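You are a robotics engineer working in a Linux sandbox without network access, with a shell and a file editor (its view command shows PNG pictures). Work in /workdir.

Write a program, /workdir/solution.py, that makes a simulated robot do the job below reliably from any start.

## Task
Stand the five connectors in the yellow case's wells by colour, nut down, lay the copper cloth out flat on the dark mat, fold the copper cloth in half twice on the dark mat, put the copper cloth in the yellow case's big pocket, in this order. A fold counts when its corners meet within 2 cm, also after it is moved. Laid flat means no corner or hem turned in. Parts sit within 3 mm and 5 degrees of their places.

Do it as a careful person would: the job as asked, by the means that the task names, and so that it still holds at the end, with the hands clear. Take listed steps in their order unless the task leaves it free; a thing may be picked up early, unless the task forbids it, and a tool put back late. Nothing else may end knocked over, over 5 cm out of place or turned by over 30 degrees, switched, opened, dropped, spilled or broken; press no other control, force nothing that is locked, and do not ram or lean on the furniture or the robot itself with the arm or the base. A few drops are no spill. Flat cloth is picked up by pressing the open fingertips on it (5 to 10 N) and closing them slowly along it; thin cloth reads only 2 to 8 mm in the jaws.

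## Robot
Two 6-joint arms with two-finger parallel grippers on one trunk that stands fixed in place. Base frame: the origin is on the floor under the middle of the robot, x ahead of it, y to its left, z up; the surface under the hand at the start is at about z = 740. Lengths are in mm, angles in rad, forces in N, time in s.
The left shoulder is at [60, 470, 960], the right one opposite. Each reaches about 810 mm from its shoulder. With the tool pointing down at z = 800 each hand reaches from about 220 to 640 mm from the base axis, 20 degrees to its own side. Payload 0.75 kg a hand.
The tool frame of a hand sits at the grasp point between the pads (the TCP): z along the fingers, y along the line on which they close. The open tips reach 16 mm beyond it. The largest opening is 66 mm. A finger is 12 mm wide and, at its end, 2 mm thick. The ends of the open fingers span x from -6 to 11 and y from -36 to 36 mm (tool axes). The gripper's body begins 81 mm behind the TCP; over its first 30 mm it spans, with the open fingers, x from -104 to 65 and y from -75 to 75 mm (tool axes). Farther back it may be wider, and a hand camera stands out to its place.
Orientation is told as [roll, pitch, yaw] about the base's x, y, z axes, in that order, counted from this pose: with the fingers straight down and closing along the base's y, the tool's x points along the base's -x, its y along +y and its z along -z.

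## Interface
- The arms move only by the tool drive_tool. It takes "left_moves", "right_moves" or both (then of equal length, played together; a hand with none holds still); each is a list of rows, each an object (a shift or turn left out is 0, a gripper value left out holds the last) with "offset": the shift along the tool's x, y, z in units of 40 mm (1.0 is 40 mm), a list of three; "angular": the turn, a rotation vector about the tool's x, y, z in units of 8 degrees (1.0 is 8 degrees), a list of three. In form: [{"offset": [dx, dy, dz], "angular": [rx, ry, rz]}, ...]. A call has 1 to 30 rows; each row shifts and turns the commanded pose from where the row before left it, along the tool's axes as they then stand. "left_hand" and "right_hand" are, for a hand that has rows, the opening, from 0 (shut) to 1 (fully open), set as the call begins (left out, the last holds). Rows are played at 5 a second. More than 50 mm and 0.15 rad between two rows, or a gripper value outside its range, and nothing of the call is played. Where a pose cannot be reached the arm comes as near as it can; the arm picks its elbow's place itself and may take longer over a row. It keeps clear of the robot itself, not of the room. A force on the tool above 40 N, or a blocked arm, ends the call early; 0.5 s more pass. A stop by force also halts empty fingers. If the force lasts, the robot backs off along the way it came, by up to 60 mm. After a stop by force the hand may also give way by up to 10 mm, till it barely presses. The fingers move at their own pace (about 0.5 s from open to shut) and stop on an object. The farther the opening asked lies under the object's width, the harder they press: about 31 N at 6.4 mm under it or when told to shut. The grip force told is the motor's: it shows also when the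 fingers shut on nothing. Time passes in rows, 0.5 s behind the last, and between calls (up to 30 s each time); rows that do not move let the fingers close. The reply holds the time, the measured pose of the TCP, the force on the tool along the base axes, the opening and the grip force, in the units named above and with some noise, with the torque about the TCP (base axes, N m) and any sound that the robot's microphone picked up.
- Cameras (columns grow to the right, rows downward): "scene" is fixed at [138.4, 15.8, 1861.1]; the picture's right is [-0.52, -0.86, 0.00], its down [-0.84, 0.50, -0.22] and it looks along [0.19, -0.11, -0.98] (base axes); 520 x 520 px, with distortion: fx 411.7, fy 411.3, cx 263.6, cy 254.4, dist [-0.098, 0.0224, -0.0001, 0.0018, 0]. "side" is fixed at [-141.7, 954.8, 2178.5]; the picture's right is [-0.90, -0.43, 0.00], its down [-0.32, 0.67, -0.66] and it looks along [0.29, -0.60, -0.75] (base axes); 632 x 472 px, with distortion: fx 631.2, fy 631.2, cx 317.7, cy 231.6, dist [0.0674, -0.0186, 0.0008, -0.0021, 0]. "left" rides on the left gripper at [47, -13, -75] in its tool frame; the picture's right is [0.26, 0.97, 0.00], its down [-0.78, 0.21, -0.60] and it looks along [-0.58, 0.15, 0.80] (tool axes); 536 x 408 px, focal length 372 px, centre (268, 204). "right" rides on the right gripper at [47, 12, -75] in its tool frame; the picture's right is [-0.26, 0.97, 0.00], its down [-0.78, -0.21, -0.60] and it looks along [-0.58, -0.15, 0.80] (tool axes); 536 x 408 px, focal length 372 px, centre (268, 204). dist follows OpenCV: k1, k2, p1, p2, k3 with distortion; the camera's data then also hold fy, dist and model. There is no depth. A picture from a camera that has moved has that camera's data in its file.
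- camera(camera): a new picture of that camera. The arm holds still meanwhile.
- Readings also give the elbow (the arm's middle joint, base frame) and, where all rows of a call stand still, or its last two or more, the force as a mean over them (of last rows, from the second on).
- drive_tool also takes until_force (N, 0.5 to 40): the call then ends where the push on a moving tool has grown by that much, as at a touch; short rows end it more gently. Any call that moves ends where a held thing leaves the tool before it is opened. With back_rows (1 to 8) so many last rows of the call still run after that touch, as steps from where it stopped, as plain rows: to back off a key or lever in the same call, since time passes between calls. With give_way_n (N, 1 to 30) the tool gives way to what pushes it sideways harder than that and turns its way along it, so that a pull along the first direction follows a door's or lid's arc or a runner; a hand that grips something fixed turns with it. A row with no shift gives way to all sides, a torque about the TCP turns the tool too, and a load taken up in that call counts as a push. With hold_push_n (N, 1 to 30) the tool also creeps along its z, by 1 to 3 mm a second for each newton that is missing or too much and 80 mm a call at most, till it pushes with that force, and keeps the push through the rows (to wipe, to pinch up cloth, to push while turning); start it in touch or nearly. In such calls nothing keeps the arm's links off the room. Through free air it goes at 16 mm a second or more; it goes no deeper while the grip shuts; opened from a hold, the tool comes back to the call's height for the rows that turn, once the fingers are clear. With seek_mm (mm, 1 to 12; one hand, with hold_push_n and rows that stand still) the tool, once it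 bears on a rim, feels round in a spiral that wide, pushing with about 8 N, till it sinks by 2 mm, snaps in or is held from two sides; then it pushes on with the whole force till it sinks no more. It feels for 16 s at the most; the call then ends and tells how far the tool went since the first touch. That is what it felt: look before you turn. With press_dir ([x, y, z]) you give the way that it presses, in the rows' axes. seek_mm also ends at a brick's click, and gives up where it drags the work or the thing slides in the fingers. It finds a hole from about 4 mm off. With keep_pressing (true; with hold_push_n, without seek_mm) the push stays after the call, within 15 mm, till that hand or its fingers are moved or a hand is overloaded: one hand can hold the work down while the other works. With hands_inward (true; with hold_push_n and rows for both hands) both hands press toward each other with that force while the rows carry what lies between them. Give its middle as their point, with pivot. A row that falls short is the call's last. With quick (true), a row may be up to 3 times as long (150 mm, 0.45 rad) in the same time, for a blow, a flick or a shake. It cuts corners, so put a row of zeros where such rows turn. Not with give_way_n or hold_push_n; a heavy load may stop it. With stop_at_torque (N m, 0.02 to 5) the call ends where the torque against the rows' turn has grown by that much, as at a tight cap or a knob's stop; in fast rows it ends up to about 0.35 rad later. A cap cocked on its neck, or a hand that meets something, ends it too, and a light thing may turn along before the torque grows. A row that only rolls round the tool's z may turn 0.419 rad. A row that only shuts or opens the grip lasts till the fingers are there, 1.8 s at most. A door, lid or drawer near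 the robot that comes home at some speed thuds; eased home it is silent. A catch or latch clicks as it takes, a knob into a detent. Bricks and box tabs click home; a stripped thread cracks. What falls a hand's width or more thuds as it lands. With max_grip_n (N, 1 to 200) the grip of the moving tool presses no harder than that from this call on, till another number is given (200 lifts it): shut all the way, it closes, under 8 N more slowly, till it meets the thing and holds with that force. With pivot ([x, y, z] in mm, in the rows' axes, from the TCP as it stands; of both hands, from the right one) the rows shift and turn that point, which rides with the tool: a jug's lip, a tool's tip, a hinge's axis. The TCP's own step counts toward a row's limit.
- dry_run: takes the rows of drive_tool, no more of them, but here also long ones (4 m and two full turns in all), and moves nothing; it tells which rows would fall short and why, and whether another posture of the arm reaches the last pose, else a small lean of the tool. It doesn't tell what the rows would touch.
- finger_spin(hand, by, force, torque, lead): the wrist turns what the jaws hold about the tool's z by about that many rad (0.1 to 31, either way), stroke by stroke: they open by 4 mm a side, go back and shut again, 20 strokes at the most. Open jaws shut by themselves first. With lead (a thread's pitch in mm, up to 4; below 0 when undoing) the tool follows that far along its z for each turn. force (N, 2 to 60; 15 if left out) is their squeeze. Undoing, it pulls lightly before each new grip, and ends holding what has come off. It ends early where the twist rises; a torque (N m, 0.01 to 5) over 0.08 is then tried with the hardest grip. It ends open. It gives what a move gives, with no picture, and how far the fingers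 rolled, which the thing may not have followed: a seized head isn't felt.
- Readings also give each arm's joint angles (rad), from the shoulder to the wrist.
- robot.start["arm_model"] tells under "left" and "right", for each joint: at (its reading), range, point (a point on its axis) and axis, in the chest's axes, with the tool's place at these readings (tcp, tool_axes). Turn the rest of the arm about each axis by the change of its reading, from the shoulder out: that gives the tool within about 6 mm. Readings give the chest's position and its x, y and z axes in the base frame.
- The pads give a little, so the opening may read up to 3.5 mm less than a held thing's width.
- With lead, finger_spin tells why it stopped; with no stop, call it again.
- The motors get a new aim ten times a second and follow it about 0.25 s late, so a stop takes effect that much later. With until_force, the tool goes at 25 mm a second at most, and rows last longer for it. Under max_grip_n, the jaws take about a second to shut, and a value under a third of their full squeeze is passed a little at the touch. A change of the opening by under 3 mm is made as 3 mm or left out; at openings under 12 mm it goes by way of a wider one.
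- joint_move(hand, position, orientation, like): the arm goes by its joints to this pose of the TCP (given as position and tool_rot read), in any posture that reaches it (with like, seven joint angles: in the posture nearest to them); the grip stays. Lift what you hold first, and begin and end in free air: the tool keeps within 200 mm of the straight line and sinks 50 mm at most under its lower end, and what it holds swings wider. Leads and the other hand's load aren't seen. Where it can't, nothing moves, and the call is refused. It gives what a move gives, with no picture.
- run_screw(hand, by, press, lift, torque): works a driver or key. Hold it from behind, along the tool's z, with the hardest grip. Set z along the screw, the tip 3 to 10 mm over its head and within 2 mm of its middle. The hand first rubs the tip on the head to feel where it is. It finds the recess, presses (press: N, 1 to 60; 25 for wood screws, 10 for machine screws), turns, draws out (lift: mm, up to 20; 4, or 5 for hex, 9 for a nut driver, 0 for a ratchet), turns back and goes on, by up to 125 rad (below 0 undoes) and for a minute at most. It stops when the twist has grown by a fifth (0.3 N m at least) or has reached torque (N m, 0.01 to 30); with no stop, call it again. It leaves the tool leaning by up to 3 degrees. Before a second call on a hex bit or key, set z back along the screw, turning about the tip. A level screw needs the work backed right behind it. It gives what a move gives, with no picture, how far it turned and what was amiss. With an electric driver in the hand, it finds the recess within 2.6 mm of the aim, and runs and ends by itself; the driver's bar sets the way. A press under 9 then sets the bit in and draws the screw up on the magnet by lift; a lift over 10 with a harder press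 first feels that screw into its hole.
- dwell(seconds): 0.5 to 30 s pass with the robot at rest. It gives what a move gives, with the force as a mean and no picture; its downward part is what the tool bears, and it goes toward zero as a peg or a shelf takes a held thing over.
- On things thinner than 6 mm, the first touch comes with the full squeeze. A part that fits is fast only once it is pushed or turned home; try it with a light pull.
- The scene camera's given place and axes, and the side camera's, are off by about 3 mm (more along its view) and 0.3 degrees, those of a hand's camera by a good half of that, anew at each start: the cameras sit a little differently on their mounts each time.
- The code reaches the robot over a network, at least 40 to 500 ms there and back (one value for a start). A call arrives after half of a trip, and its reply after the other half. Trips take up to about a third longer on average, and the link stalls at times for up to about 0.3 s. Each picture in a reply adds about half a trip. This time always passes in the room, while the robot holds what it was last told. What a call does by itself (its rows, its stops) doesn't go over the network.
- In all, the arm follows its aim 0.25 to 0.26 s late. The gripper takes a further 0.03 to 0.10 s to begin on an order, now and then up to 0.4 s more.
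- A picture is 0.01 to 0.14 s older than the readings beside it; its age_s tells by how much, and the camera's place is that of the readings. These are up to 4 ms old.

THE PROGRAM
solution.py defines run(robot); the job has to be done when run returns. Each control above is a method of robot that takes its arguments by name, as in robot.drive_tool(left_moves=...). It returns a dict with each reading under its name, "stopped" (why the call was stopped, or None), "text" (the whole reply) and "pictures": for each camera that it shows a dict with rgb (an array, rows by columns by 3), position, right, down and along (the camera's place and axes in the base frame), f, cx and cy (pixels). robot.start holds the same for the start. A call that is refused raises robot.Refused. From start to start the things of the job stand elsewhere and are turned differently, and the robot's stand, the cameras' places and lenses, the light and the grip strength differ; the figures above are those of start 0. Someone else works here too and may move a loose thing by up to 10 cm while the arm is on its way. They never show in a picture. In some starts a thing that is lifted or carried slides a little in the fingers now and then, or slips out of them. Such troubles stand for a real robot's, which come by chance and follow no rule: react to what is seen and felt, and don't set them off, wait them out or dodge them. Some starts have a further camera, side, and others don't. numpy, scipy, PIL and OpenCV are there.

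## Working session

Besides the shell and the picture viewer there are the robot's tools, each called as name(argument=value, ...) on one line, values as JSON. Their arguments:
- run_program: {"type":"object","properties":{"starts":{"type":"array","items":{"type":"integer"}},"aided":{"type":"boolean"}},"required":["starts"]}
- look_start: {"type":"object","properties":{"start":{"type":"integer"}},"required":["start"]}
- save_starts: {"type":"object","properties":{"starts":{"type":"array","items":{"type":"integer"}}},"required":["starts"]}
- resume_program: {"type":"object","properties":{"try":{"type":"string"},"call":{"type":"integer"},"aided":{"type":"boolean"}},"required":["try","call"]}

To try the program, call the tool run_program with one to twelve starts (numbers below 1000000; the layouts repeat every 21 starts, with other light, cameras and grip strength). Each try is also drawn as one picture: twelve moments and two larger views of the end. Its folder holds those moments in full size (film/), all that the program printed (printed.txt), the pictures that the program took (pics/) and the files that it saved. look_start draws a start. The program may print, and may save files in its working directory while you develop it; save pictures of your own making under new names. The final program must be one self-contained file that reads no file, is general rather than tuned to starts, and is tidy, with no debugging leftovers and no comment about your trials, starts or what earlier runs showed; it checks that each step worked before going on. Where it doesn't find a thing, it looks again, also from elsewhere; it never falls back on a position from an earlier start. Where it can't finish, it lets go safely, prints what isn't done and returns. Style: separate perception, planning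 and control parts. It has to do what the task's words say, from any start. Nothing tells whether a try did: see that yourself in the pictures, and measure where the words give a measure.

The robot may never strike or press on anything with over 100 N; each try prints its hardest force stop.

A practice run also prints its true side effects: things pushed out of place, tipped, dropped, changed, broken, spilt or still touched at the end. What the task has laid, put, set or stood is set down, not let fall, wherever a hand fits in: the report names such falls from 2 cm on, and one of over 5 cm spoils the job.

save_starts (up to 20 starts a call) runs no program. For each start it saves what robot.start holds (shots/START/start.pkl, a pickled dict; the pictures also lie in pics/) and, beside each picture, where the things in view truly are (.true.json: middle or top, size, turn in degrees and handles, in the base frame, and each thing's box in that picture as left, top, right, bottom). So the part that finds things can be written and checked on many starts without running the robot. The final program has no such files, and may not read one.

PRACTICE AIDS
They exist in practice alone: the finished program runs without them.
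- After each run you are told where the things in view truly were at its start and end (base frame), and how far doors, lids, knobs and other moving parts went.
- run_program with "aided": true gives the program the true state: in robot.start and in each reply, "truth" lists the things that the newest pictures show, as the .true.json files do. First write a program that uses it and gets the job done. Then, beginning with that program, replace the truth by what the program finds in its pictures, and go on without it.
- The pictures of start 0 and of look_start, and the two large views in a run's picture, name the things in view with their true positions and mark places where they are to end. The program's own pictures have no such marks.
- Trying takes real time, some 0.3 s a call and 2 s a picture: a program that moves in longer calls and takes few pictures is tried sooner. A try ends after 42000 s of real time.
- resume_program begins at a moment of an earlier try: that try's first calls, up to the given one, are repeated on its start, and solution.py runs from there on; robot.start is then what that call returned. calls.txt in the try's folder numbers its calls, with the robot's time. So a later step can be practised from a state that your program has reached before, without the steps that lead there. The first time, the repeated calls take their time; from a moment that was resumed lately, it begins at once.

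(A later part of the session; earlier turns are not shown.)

```bash
cd /workdir; sed -n 330,375p src/80_cloth.py; cat dev/harness.py; ls old/ runs/ | tr '\n' ' '; diff old/src_071/80_cloth.py src/80_cloth.py
```

```text
    def draw_out(self, start, x):
        """Hangs the cloth from the left hand and draws it out to the left: a corner ends up as its tail."""
        hold, leftward = self.held["left"], way(np.pi / 2)
        yaw_as_it_lay, hold.face = hold.yaw + hold.turn(leftward), OTHER_FACE
        if abs(yaw_as_it_lay) < abs(hold.yaw + hold.turn(leftward)):
            hold.face = SAME_FACE

        def station(xy, height, share=1.0):
            return self.station({"left": xy}, height, {"left": share * hold.turn(leftward)})

        self.carry([self.lift_off(["left"]), station(start, 250, 0.4), station((x + 20, 180), 475, 0.8),
                    station((x, -75), 470)], pace=30, rest=4)
        self.carry([station((x, y), height) for y, height in ((-55, 390), (95, 250), (300, 60), (385, 30))], pace=24)

    def lay_triangle(self, free):
        """Lifts the roll by both ends and lays it so that its loose corners point to the robot.

        One hand comes free, the other one keeps its corner. Gives where that lies.
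        """
        half = norm(self.tips("left") - self.tips("right")) / 2 - 2
        middle = np.array([545, self.job.mat[1] / 2 + 50])
        ends = {hand: Tip(middle, (0, SIDE[hand])).inside(-half - self.held[hand].depth) for hand in HANDS}

        def over(shift, height, tilt=0.0):
            return self.over(ends, height, tilt, shift)

        self.carry([self.lift_off(HANDS), over((-205, 80), 170), over((-250, 0), 290)], pace=24, rest=4)
        self.carry([over((-235, 0), 215), over((-45, 0), 50, 0.3), over((0, 0), 26, 0.5)], pace=20)
        self.release(self.over({free: ends[free]}, self.LAY_HEIGHT, self.LAY_TILT))
        return ends[OTHER_HAND[free]]

    def lay_again(self, shape):
        corners = shape.corners()
        self.lay_by(best_edge(self.arms, zip(corners, corners[1:] + corners[:1]), shape), shape)

    def lay_by_near_edge(self, shape):
        self.lay_by(share_out(self.arms, sorted(shape.corners(), key=lambda tip: tip.xy[0])[:2])[1], shape)

    def turn_over(self, shape):
        """Lays the cloth by its far corners, which brings up what was turned under."""
        self.lay_by(share_out(self.arms, sorted(shape.corners(), key=lambda tip: tip.xy[0])[2:])[1], shape)

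    def lay_by(self, corners, shape):
        spots = self.take(corners)
        for hold in self.held.values():


# ---- development harness
import pickle, base64, zlib, traceback
np.set_printoptions(suppress=True, precision=2, linewidth=200)
import builtins, io
OUT = []
def print(*a):
    f = io.StringIO(); builtins.print(*a, file=f); OUT.append(f.getvalue())
VIEWS = []; NCALL = [0]; CHECK = {}
_call, _look = Rig.call, Rig.look
def call(self, control, **a):
    r = _call(self, control, **a); NCALL[0] += 1
    if r.get("stopped"): print("  [%d] stopped:" % NCALL[0], r["stopped"])
    odd = [l for l in r.get("text", "").split("\n") if l != "taken" and not any(l.startswith(k) for k in ("clock", "left_", "right_", "chest", "left joints allow", "right joints allow"))]
    if odd: print("  [%d] text:" % NCALL[0], odd)
    snapshot(); return r
def look(self, camera):
    v = _look(self, camera)
    VIEWS.append(dict(call=NCALL[0], camera=camera, frame=v.frame, tool=v.tool, joints=v.joints, tone=v.tone, gap=getattr(v, 'gap', None), truth=self.readings.get("truth"),
                      poses={h: self.pose(h) for h in HANDS}, gaps={h: self.gap(h) for h in HANDS}))
    return v
Rig.call, Rig.look = call, look
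JOB = [None]; FROM = [None]
def snapshot():
    j = JOB[0]
    if j is None: return
    r = j.rig
    CHECK[NCALL[0]] = pickle.dumps(dict(job={k: v for k, v in j.__dict__.items() if isinstance(v, (np.ndarray, int, float, str, bool, tuple, type(None)))},
        rig={k: v for k, v in r.__dict__.items() if k not in ("robot", "arms", "aims")}, errors={h: r.arms[h].errors for h in HANDS}))
def cloth_truth(j):
    for t in j.rig.readings.get("truth") or []:
        if t["name"] == "copper cloth": return t
def tell(j, tag=""):
    t = cloth_truth(j)
    print("[%d] %s" % (NCALL[0], tag), "t=%.0f" % j.rig.readings["clock"], "gaps", j.rig.gap("left"), j.rig.gap("right"),
          t and (np.array(t["own_corners"]).astype(int).tolist(), t["lies_open"], t["top_z"]))
class _Start:
    def __init__(s, r): s.start = r
def run(robot):
    if STATES:
        sts = [(k, pickle.loads(zlib.decompress(base64.b64decode(v)))) for k, v in STATES.items()]
        key, st = min(sts, key=lambda s: abs(s[1]["rig"]["readings"]["clock"] - robot.start["clock"]) + 50 * np.abs(np.subtract(s[1]["rig"]["readings"]["left_joint angles"], robot.start["left_joint angles"])).sum())
        STATE_CALL = key[1]; FROM[0] = key; print("resumed", key, st["rig"]["readings"]["clock"], robot.start["clock"])
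        job = Job(_Start(st["rig"]["readings"])); job.rig.robot = robot; job.rig.fixed_cameras = ['scene']
        job.__dict__.update(st["job"]); job.rig.__dict__.update(st["rig"]); NCALL[0] = STATE_CALL
        for h in HANDS: job.rig.arms[h].errors = st["errors"][h]
    else:
        job = Job(robot)
    JOB[0] = job
    try:
        experiment(job)
    except Exception:
        builtins.print('EXCEPTION')
        print("".join(l for l in traceback.format_exc().splitlines(True) if "^^" not in l and "~~" not in l)[-600:])
    finally:
        pickle.dump(dict(views=VIEWS, check=CHECK), open("log.pkl", "wb"))
        open("log.txt", "w").write("".join(OUT))
old/: src_051 src_055 src_056 src_057 src_058 src_059 src_061 src_062 src_064 src_065 src_071  runs/: 003_start0 004_start0 004_start3 005_start0 005_start3 006_start0 007_start1 007_start2 007_start4 007_start5 007_start6 007_start7 008_start1 008_start2 008_start4 008_start5 008_start6 008_start7 009_start0 009_start1 009_start2 009_start3 009_start4 009_start5 010_start3 010_start4 011_start0 011_start1 011_start10 011_start2 011_start3 011_start5 012_start1 013_start2 014_start1 015_start1 016_start1 017_start0 018_start1 019_start1 020_start1 021_start1 022_start1 023_start1 024_start0 024_start1 024_start10 024_start11 024_start2 024_start3 024_start4 024_start5 024_start6 024_start7 024_start8 024_start9 025_start10 026_start10 027_start10 028_start10 029_start10 030_start10 031_start10 032_start10 033_start10 034_start10 035_start10 036_start0 036_start1 036_start10 036_start11 036_start2 036_start3 036_start4 036_start5 036_start6 036_start7 036_start8 036_start9 037_start0 037_start1 037_start10 037_start11 037_start12 037_start2 037_start4 037_start5 037_start6 037_start7 037_start8 037_start9 038_start11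 039_start11 040_start11 041_start11 042_start11 043_start11 044_start11 045_start11 046_start0 046_start1 046_start10 046_start11 046_start2 046_start3 046_start4 046_start5 046_start6 046_start7 046_start8 046_start9 047_start11 048_start11 049_start5 050_start12 050_start13 050_start14 050_start15 050_start16 050_start17 050_start18 050_start19 050_start20 050_start21 050_start22 050_start23 051_start12 051_start13 051_start14 051_start15 051_start16 051_start17 051_start18 051_start19 051_start20 051_start21 051_start22 051_start23 052_start22 053_start12 054_start12 055_start24 055_start25 055_start26 055_start27 055_start28 055_start29 055_start30 055_start31 055_start32 055_start33 055_start34 055_start35 056_start36 056_start37 056_start38 056_start39 056_start40 056_start41 056_start42 056_start43 056_start44 056_start45 056_start46 056_start47 057_start48 057_start49 057_start50 057_start51 057_start52 057_start53 057_start54 057_start55 057_start56 057_start57 057_start58 057_start59 058_start60 058_start61 058_start62 058_start63 058_start64 058_start65 058_start66 058_start67 058_start68 058_start69 058_start70 058_start71 059_start72 059_start73 059_start74 059_start75 059_start76 059_start77 059_start78 059_start79 059_start80 059_start81 059_start82 059_start83 060_start84 060_start85 060_start86 060_start87 060_start88 060_start89 060_start90 060_start91 060_start92 060_start93 060_start94 060_start95 061_start100 061_start101 061_start102 061_start103 061_start104 061_start105 061_start106 061_start107 061_start96 061_start97 061_start98 061_start99 062_start108 062_start109 062_start110 062_start111 062_start112 062_start113 062_start114 062_start115 062_start116 062_start117 062_start118 062_start119 063_start120 063_start121 063_start122 063_start123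 063_start124 063_start125 063_start126 063_start127 063_start128 063_start129 063_start130 063_start131 064_start120 064_start121 064_start122 064_start123 064_start124 064_start125 064_start126 064_start127 064_start128 064_start129 064_start130 064_start131 065_start132 065_start133 065_start134 065_start135 065_start136 065_start137 065_start138 065_start139 065_start140 065_start141 065_start142 065_start143 066_start116 067_start116 068_start116 069_start116 070_start144 070_start145 070_start146 070_start147 070_start148 070_start149 070_start150 070_start151 070_start152 070_start153 070_start154 070_start155 071_start156 071_start157 071_start158 071_start159 071_start160 071_start161 071_start162 071_start163 071_start164 071_start165 071_start166 071_start167 072_start133 072_start135 072_start138 072_start141 072_start168 072_start169 072_start170 072_start171 072_start172 072_start173 072_start174 072_start175 073_start176 073_start177 073_start178 073_start179 073_start180 073_start181 073_start182 073_start183 073_start184 073_start185 073_start186 073_start187 074_start188 074_start189 074_start190 075_start191 075_start192 075_start193 7a8
> OTHER_HAND = {"left": "right", "right": "left"}
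277,280c278,280
<     # A roll is this long only if it hangs from a corner.
<     FULL_ROLL = 365.0
<     # A pinch bends a tip up. With the hands tilted so far, the cloth's weight bends it back.
<     BACK_TILT = 0.9
---
>     # A roll is this long only if its tail is a corner, and that long only if both its ends are.
>     FULL_ROLL, CORNER_TO_CORNER = 365.0, 405.0
>     THICKEST_TIP = 2.6
313a314
>             length = norm(tip.xy - self.tips("left")[:2])
317c318
<             if norm(tip.xy - self.tips("left")[:2]) > self.FULL_ROLL or not tries_left:
---
>             if length > self.FULL_ROLL or not tries_left:
321c322,323
<         corner = self.lay_triangle()
---
>         free = "right" if length > self.CORNER_TO_CORNER and self.rig.gap("left") < self.THICKEST_TIP else "left"
>         corner = self.lay_triangle(free)
326c328
<         self.take({"left": neighbours[0]})
---
>         self.take({free: neighbours[0]})
343c345
<     def lay_triangle(self):
---
>     def lay_triangle(self, free):
346c348
<         The right hand keeps its corner. Gives where that lies.
---
>         One hand comes free, the other one keeps its corner. Gives where that lies.
357,358c359,360
<         self.release(self.over({"left": ends["left"]}, self.LAY_HEIGHT, self.LAY_TILT))
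<         return ends["right"]
---
>         self.release(self.over({free: ends[free]}, self.LAY_HEIGHT, self.LAY_TILT))
>         return ends[OTHER_HAND[free]]
385c387,388
<             return self.over(targets, height, tilt * (1.0 if self.held["left"].face == SAME_FACE else 0.2), (run, 0))
---
>             tilts = {hand: tilt if self.held[hand].face == SAME_FACE else 0.2 * tilt for hand in HANDS}
>             return {hand: self.over(targets, height, tilts[hand], (run, 0))[hand] for hand in HANDS}
389c392
<         self.carry([start, half_way, first, over(270, 345, self.BACK_TILT), over(300, 345)], pace=25, rest=2)
---
>         self.carry([start, half_way, first, over(300, 345)], pace=25, rest=2)
412c415
<         for hand, other in (HANDS, HANDS[::-1]):
---
>         for hand, other in OTHER_HAND.items():
422c425
<         other = HANDS[1 - HANDS.index(hand)]
---
>         other = OTHER_HAND[hand]
465,466d467
<     # The upper half tends to land too far from the robot; the ends of the second crease are set against that.
<     SKEW = 2.0
534,535c535,536
<         self.take_lower_layer(near.shifted((0, self.SKEW)))
<         far = self.find_hems({"right": far.shifted((0, -self.SKEW))})["right"]
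---
>         self.take_lower_layer(near)
>         far = self.find_hems({"right": far})["right"]
```

```bash
cd /workdir/dev; cat t113.py; python3 t113.py LAY_TRIANGLE 065 071 073 074 075 2>&1 | tail -70
```

```text
import glob,re,json,sys,numpy as np
N=np.linalg.norm
def pinches(runs):
  rows=[]
  for d in sorted(sum([glob.glob('/workdir/runs/%s_*'%r) for r in runs],[])):
    try: L=[l for l in open(d+'/log.txt') if 'text:' not in l]
    except: continue
    step=None; c=None; pend={}; T={}; rise={}; laid=[]
    for l in L:
        m=re.match(r'\[\d+\] ([A-Z_]+) t=',l)
        if m:
            step=m[1]
            if step in('OPEN_OUT','LAY_AGAIN','TURN_OVER','LAY_BY_NEAR_EDGE','FETCH','SMOOTH'): pend={}; laid=[]
        m=re.search(r'SHAPE (\S+) true (\S+)',l)
        if m:
            c=np.array(json.loads(m[2]),float)
            if step=='LAY_BY_EDGE':
                laid=list(pend.values()); pend={}
                for r in laid: r['share']=float(m[1].split('/')[0]); r['zl']=c[r['k'],2]-743; r['cl']=c[r['k']]
        for h,x in re.findall(r'([lr])\[\S+\] rise (\d+)',l): rise[h]=int(x)
        m=re.search(r'touch (\d+) (.*)',l)
        if m: T={h:(int(m[1]),np.array(json.loads(at),float),json.loads(ms),int(ln)) for h,ms,at,ln in re.findall(r'([lr]) miss(\S+) at(\S+) yaw \S+ lean (\S+)',m[2])}
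        m=re.search(r"\[(\d+)\] gaps (\[.*?\]) at (\[.*\]) (\[\[\S+\]\])$",l.strip())
        if m and c is not None and step in('OPEN_OUT','DRAW_OUT','LAY_TRIANGLE','LAY_AGAIN','TURN_OVER','LAY_BY_NEAR_EDGE'):
            c2=np.array(json.loads(m[4]),float)
            for (h,t),g,at in zip(T.items(),json.loads(m[2]),re.findall(r"'(\[\S+?\])\[",m[3])):
                at=np.array(json.loads(at),float); k=int(N(c2[:,:2]-at[:2],axis=1).argmin()) if step!='LAY_TRIANGLE' else int(N(c[:,:2]-t[1],axis=1).argmin())
                out=t[1]-at[:2]; out/=max(N(out),1e-9)
                r=dict(run=d.split('/')[-1].replace('start',''),call=int(m[1]),step=step,hand=h,k=k,open=t[0],gap=g,z0=c[k,2]-743,rise=rise.get(h,-1),d0=(c[k,:2]-at[:2])@out,s0=np.cross(np.r_[out,0],np.r_[c[k,:2]-at[:2],0])[2],d1=(c2[k,:2]-at[:2])@out,z1=c2[k,2]-743,miss=t[2][2],lean=t[3],other=np.sort(N(c[:,:2]-c[k,:2],axis=1))[1],oz=c[np.argsort(N(c[:,:2]-c[k,:2],axis=1))[1],2]-743)
                rows.append(r)
                if g>.9: pend[h]=r
            c=c2
        m=re.search(r'BLUNT (\S+) (\S+) short (\S+) z (\S+)',l)
        if m:
            for r in laid:
                if N(r['cl'][:2]-json.loads(m[2]))<70 and 'b' not in r: r['b']=float(m[1]); r['s']=float(m[3])
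  return rows
if __name__=='__main__':
  R=[r for r in pinches(sys.argv[2:]) if r['step']==sys.argv[1]]
  for r in sorted(R,key=lambda r:(r['gap']>.9,r['z1'])):
    print(r['run'],r['hand'],'K' if r['k']%2 else 'n',r['open'],'z0 %2d rise %2d d0 %2d side %3d oth %3d/%2d'%(r['z0'],r['rise'],r['d0'],r['s0'],r['other'],r['oz']),'-> gap %.1f d %3d z %2d'%(r['gap'],r['d1'],r['z1']),'| share %.2f z %2d'%(r['share'],r['zl']) if 'share' in r else '','b %2d s %2d'%(r['b'],r['s']) if 'b' in r else '')
071_166 l K 38 z0  0 rise  2 d0 28 side   3 oth  56/ 0 -> gap 0.0 d  37 z  0  
071_158 l K 38 z0  0 rise  0 d0 29 side  -1 oth  48/ 0 -> gap 2.1 d   0 z  0 | share 1.00 z  0 b  9 s 15
071_163 l K 38 z0  0 rise  0 d0 25 side  -2 oth  50/ 0 -> gap 2.4 d  -2 z  0 | share 1.02 z  0 b  9 s 11
074_188 l K 38 z0  0 rise  0 d0 12 side   7 oth  80/ 0 -> gap 2.5 d   0 z  0 | share 0.84 z  0 
075_191 r K 38 z0  0 rise  0 d0 26 side   5 oth  51/ 0 -> gap 2.0 d  -2 z  0 | share 0.76 z  0 
075_192 l K 38 z0  0 rise  0 d0 30 side   2 oth  72/ 1 -> gap 2.4 d  -1 z  0 | share 0.93 z  0 
071_167 l K 38 z0  0 rise  1 d0 21 side  -1 oth 122/ 7 -> gap 2.0 d   0 z  1 | share 0.85 z  0 
071_157 l K 38 z0  0 rise  0 d0 26 side  -2 oth  61/14 -> gap 1.7 d  -2 z  3 | share 0.99 z  0 b 11 s 11
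071_166 l K 46 z0  0 rise  0 d0 40 side  -3 oth  50/ 0 -> gap 1.9 d   3 z  3 | share 1.03 z  0 b 13 s 11
071_162 l n 38 z0  4 rise  2 d0 23 side   6 oth  29/ 1 -> gap 1.9 d   0 z 11 | share 1.02 z  4 b  1 s  4
071_163 l K 38 z0  3 rise  0 d0 24 side  -3 oth  90/ 0 -> gap 1.9 d  -1 z 13 | share 0.98 z  0 
071_164 l n 38 z0 12 rise  6 d0 26 side   0 oth  56/ 0 -> gap 2.0 d   1 z 13 | share 1.04 z  6 b  0 s  1
071_156 l n 38 z0  0 rise  0 d0 25 side   0 oth  67/ 3 -> gap 1.7 d  -1 z 15 | share 0.99 z  2 
071_159 l K 38 z0  6 rise  0 d0 26 side   0 oth  33/ 0 -> gap 1.6 d   0 z 15 | share 1.00 z  1 b  4 s -1
071_164 l K 38 z0  0 rise  2 d0 24 side   1 oth  30/ 4 -> gap 2.0 d   0 z 16 | share 1.03 z  8 b  1 s  3
074_190 r K 38 z0 10 rise  4 d0 27 side   1 oth  49/12 -> gap 2.0 d   1 z 16 | share 0.95 z  0 b 27 s 33
071_161 l K 38 z0  9 rise  6 d0 21 side   0 oth  82/10 -> gap 2.0 d  -2 z 17 | share 0.75 z  5 
075_193 r K 38 z0  5 rise  0 d0 29 side   1 oth  34/ 0 -> gap 1.8 d   0 z 19 | share 0.75 z  4 
071_160 l K 38 z0 14 rise  0 d0 25 side  -4 oth  56/ 0 -> gap 1.7 d  -3 z 20 | share 1.02 z 11 b  0 s  7
071_165 l K 38 z0 15 rise 15 d0 18 side   1 oth  94/ 2 -> gap 1.8 d  -2 z 21 | share 1.03 z 11 b  0 s  4
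071_162 l K 38 z0 14 rise  0 d0 18 side   7 oth  30/ 1 -> gap 1.9 d  -4 z 22 | share 0.98 z  9 b  4 s  7
071_165 l n 38 z0  4 rise  0 d0 30 side  -6 oth  42/ 0 -> gap 1.8 d   0 z 22  
071_166 l K 38 z0 22 rise  7 d0 20 side   0 oth   8/ 0 -> gap 1.6 d   0 z 24 | share 0.22 z 10 
071_156 l K 38 z0 12 rise  0 d0 31 side  -5 oth  51/ 0 -> gap 1.8 d   0 z 27 | share 0.98 z  9 b  0 s  5
071_159 l K 38 z0 16 rise  2 d0 27 side  -1 oth  74/ 3 -> gap 1.8 d   0 z 28 | share 1.02 z 10 b  0 s  5
071_166 l K 38 z0 15 rise  0 d0 29 side  -2 oth  75/11 -> gap 1.9 d   2 z 30  
071_160 l K 38 z0 18 rise  0 d0 23 side  -5 oth 115/ 0 -> gap 1.7 d  -3 z 31 | share 1.01 z  9 b  1 s 10
```

```bash
cd /workdir/runs; for d in 070_* 071_* 073_*; do echo "$d: $(tail -1 $d/printed.txt | cut -c1-420)"; done; cd ../dev; python3 t111.py 065 070 071 073 2>&1 | tail -70
```

```text
070_start144: V0 21 O D 40 D 43 S 44 L 73 A L 93 A L 96 A L 88 A L 98 B 98 At L 99 TIME t795
070_start145: V0 18 O D 32 D 38 S 48 L 93 A L 99 F1 51 (19) e18 F2 25 (17) FQ g9 27 (24) e25 Dt 27 (19) e19 G D 32 O TIME t771
070_start146: V1 21 O D 38 S 45 L 100 F1 51 (12) e9 F2 27 (23) FQ g7 27 (19) e11 W g5 26 (19) W g18 25 (20) e10 END0 t518
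070_start147: V1 19 O D 31 D 37 S 52 L 86 A L 99 B 95 F1 50 (13) e12 F2 26 (25) FQ g5 27 (20) e18 Dt 26 (19) e4 W g6 26 (19) e20 G 17 O D 22 TIME t801
070_start148: V1 21 O D 34 S 41 L 99 F1 51 (15) e10 F2 ! 12 (44) G D 18 O D 36 S 37 L 87 A L 98 F1 50 (6) e8 F2 t 27 (52) FQ g7 28 (56) e58 TIME t769
070_start149: V1 23 O D 42 S 45 L 99 B 94 An L 100 B 97 An L 98 B 98 An L 99 B 98 An L 99 B 98 An L 100 TIME t765
070_start150: V1 17 O D 36 D 35 S 49 L 99 F1 50 (9) e9 F2 27 (53) FQ g6 28 (49) e43 Dt 27 (48) e40 Dt 27 (48) e39 Dt 27 (49) e39 G 20 O D 34 D 52 S 51 TIME t765
070_start151: V1 24 O D 49 D 34 S 50 L ! 24 O D 54 S 47 L 89 A L 96 B 97 A L 98 B 99 F1 50 (21) e16 G D 34 O TIME t762
070_start152: V1 19 O D 32 D 35 S 49 L 95 A L 99 B 100 F1 50 (22) e14 G D 37 O D 40 S 49 L 95 B 98 An L 97 B 100 An L 98 TIME t800
070_start153: V0 21 O D 45 S 68 L 98 F1 51 (10) e7 F2 27 (58) FQ g9 27 (48) e27 Dt 25 (43) e8 W g6 26 (26) W g17 26 (28) e29 G 19 O D 36 D 35 D 53 TIME t794
070_start154: V1 19 O D 45 D 45 S 43 L 89 A L 97 A L 99 A L 100 B 100 F1 52 (19) e4 F2 27 (32) FQ g6 27 (31) e19 Dt 27 (23) e28 G 20 O D 34 TIME t780
070_start155: V1 20 O D 35 S 48 L 48 O D 47 S 51 L 99 B 97 At L 99 B 100 F1 53 (21) e26 G D 36 O D 38 S 48 TIME t766
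071_start156: V0 23 O D 42 S 49 L 94 F1 50 (10) e6 F2 27 (26) FQ g9 27 (32) e24 Dt 28 (32) e22 Dt 28 (36) e20 Dt 30 (48) e21 G D 38 O D 46 S 45 L 95 A TIME t658
071_start157: V1 21 O D 44 S ! 31 O D 24 D 19 D 25 ! 25 G D 25 O D 46 S 47 L 95 B 98 At L 98 B 100 TIME t646
071_start158: V0 22 O D 41 S 48 L 97 B 96 At L 98 B 99 F1 50 (12) e8 F2 27 (32) FQ g6 27 (22) e7 W g6 26 (15) e10 END0 t546
071_start159: V1 21 O D 41 S 48 L 96 F1 51 (20) G D 33 O D 32 D 46 D 44 S 50 L 99 F1 50 (14) e11 F2 27 (22) TIME t688
071_start160: V1 22 O D 36 S 42 L 97 F1 50 (26) e9 G D 36 O D 39 S 56 L 98 B 99 At L 96 A L 100 B 99 TIME t675
071_start161: V0 19 O D 32 S 26 ! 27 O D 28 D 28 S 50 L 73 A L 97 B 100 At L 99 A L 95 B 97 At TIME t641
071_start162: V1 19 O D 39 S 45 L 95 F1 55 (38) G D 33 O D 55 S 52 L 98 F1 51 (12) e6 F2 25 (12) TIME t642
071_start163: V1 19 O D 36 D 32 D 38 S 57 L 95 A L ! 20 O D ! 24 O D 41 S 49 L 98 B 99 A L 100 B 100 At TIME t655
071_start164: V1 19 O D 44 S 45 L 99 F1 51 (12) e9 F2 27 (23) FQ g8 27 (27) e23 Dt 28 (20) e16 Dt 27 (22) e10 G D 42 O D 54 S 56 L 99 B 100 TIME t669
071_start165: V1 21 O D 39 S 63 L 99 F1 52 (12) e9 F2 27 (24) FQ g8 26 (23) e24 Dt 27 (26) e21 Dt 28 (43) G D 40 O D 56 S 54 TIME t668
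071_start166: V0 18 O D 39 S 43 L 100 B 99 At L 98 F1 52 (23) e4 G D 28 O D 39 S 45 L ! 22 O D 37 D 38 S 47 TIME t662
071_start167: V0 21 O D 42 S 53 L 81 A L 98 B 100 A L 100 F1 51 (10) e21 F2 26 (22) FQ g8 27 (28) e29 Dt 27 (27) e19 G D 28 O D 38 TIME t662
073_start176: sw X ! sb so X ! sr sg X ! uw ! uo do do so ug dg dg sg uw ! uw ! uw ! uw ! END['white'] t596
073_start177: sw X ! dw ! sb ! so ! do sr X ! dr ug ! uw ! so ! do TIME t918
073_start178: sw sb X ! so ! do sr X ! sg X ! ub db ! so ur dr ! ub db ! ur dr dr TIME t900
073_start179: sw sb X ! so X ! sr X ! sg ur dr dr sr END['blue', 'orange'] t724
073_start180: sw sb X ! so X ! sr ub db ! uo do do so ! ub db db sb uo ! uo ! so ! uo ! END['green', 'orange'] t1118
073_start181: sw X ! sb so X ! sr sg X ! dg sw sg ! END['orange'] t773
073_start182: sw sb X ! db so sr X ! dr sg X ! sb sr ! ug dg dg sg sr END[] t653
073_start183: sw X ! sb so X ! sr X ! sg ! uw dw ! sg ! uw ! ur ! TIME t927
073_start184: sw X ! sb X ! so sr X ! sg uw dw ! ub db db sb uw ! uw ! uw ! uw ! END['red', 'white'] t1060
073_start185: sw X ! sb so X ! sr sg X ! uw dw ! uo ! sg uw ! uo ! uw ! uo ! uw ! uo ! uw ! uo ! END['orange', 'white'] t801
073_start186: sw sb X ! so sr X ! sg X ! ub db db sb sr END['green'] t757
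073_start187: sw X ! sb so sr ! sg X ! sw ! ur dr dr sr ug dg dg sg sw END[] t652
KNL 070_146 O       F1 12  6 dx  15 dy  -6 F2 23 FQ 19 (e11) W 19 W 20 (e10)
KNL 070_148 O       F1 15  7 dx  -2 dy -31 F2 44
KNL 070_150 O       F1  9  7 dx -22 dy -45 F2 53 FQ 49 (e43) Dt 48 (e40) Dt 48 (e39) Dt 49 (e39)
KNL 070_153 O       F1 10  6 dx -22 dy -32 F2 58 FQ 48 (e27) Dt 43 (e8) W 26 W 28 (e29)
KNL 071_156 O       F1 10  9 dx  13 dy   4 F2 26 FQ 32 (e24) Dt 32 (e22) Dt 36 (e20) Dt 48 (e21)
KNL 071_159 O       F1 20 11
KNL 071_159 O       F1 14  9 dx  -8 dy  -9 F2 22
KNL 071_160 O       F1 14 26
KNL 071_162 O       F1 34 38
KNL 071_164 O       F1 12  7 dx  14 dy   6 F2 23 FQ 27 (e23) Dt 20 (e16) Dt 22 (e10)
KNL 071_165 O       F1 12  4 dx  -3 dy  -5 F2 24 FQ 23 (e24) Dt 26 (e21) Dt 43
KNL 070_147 OAb     F1  5 13 dx -11 dy -20 F2 25 FQ 20 (e18) Dt 19 (e4) W 19 (e20)
KNL 071_167 OAbA    F1  2 10 dx  18 dy   6 F2 22 FQ 28 (e28) Dt 27 (e19)
KNR 071_162 O       F1 12  5 dx  -1 dy  -1 F2 12
KNR 070_145 OA      F1  4 19 dx   0 dy  -6 F2 17 FQ 24 (e25) Dt 19 (e19)
KNR 070_148 OA      F1  5  6 dx  22 dy  19 F2 52 FQ 56 (e58)
KNR 070_151 OAbAb   F1  8 21
KNR 070_152 OAb     F1 22 12
KNR 070_154 OAAAb   F1 19 10 dx -24 dy  -9 F2 32 FQ 31 (e19) Dt 23 (e28)
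KNR 070_155 ObTb    F1 21 11
KNR 071_158 ObTb    F1  6 12 dx  -4 dy -18 F2 32 FQ 22 (e7) W 15 (e10)
KNR 071_166 ObT     F1 23  7
```

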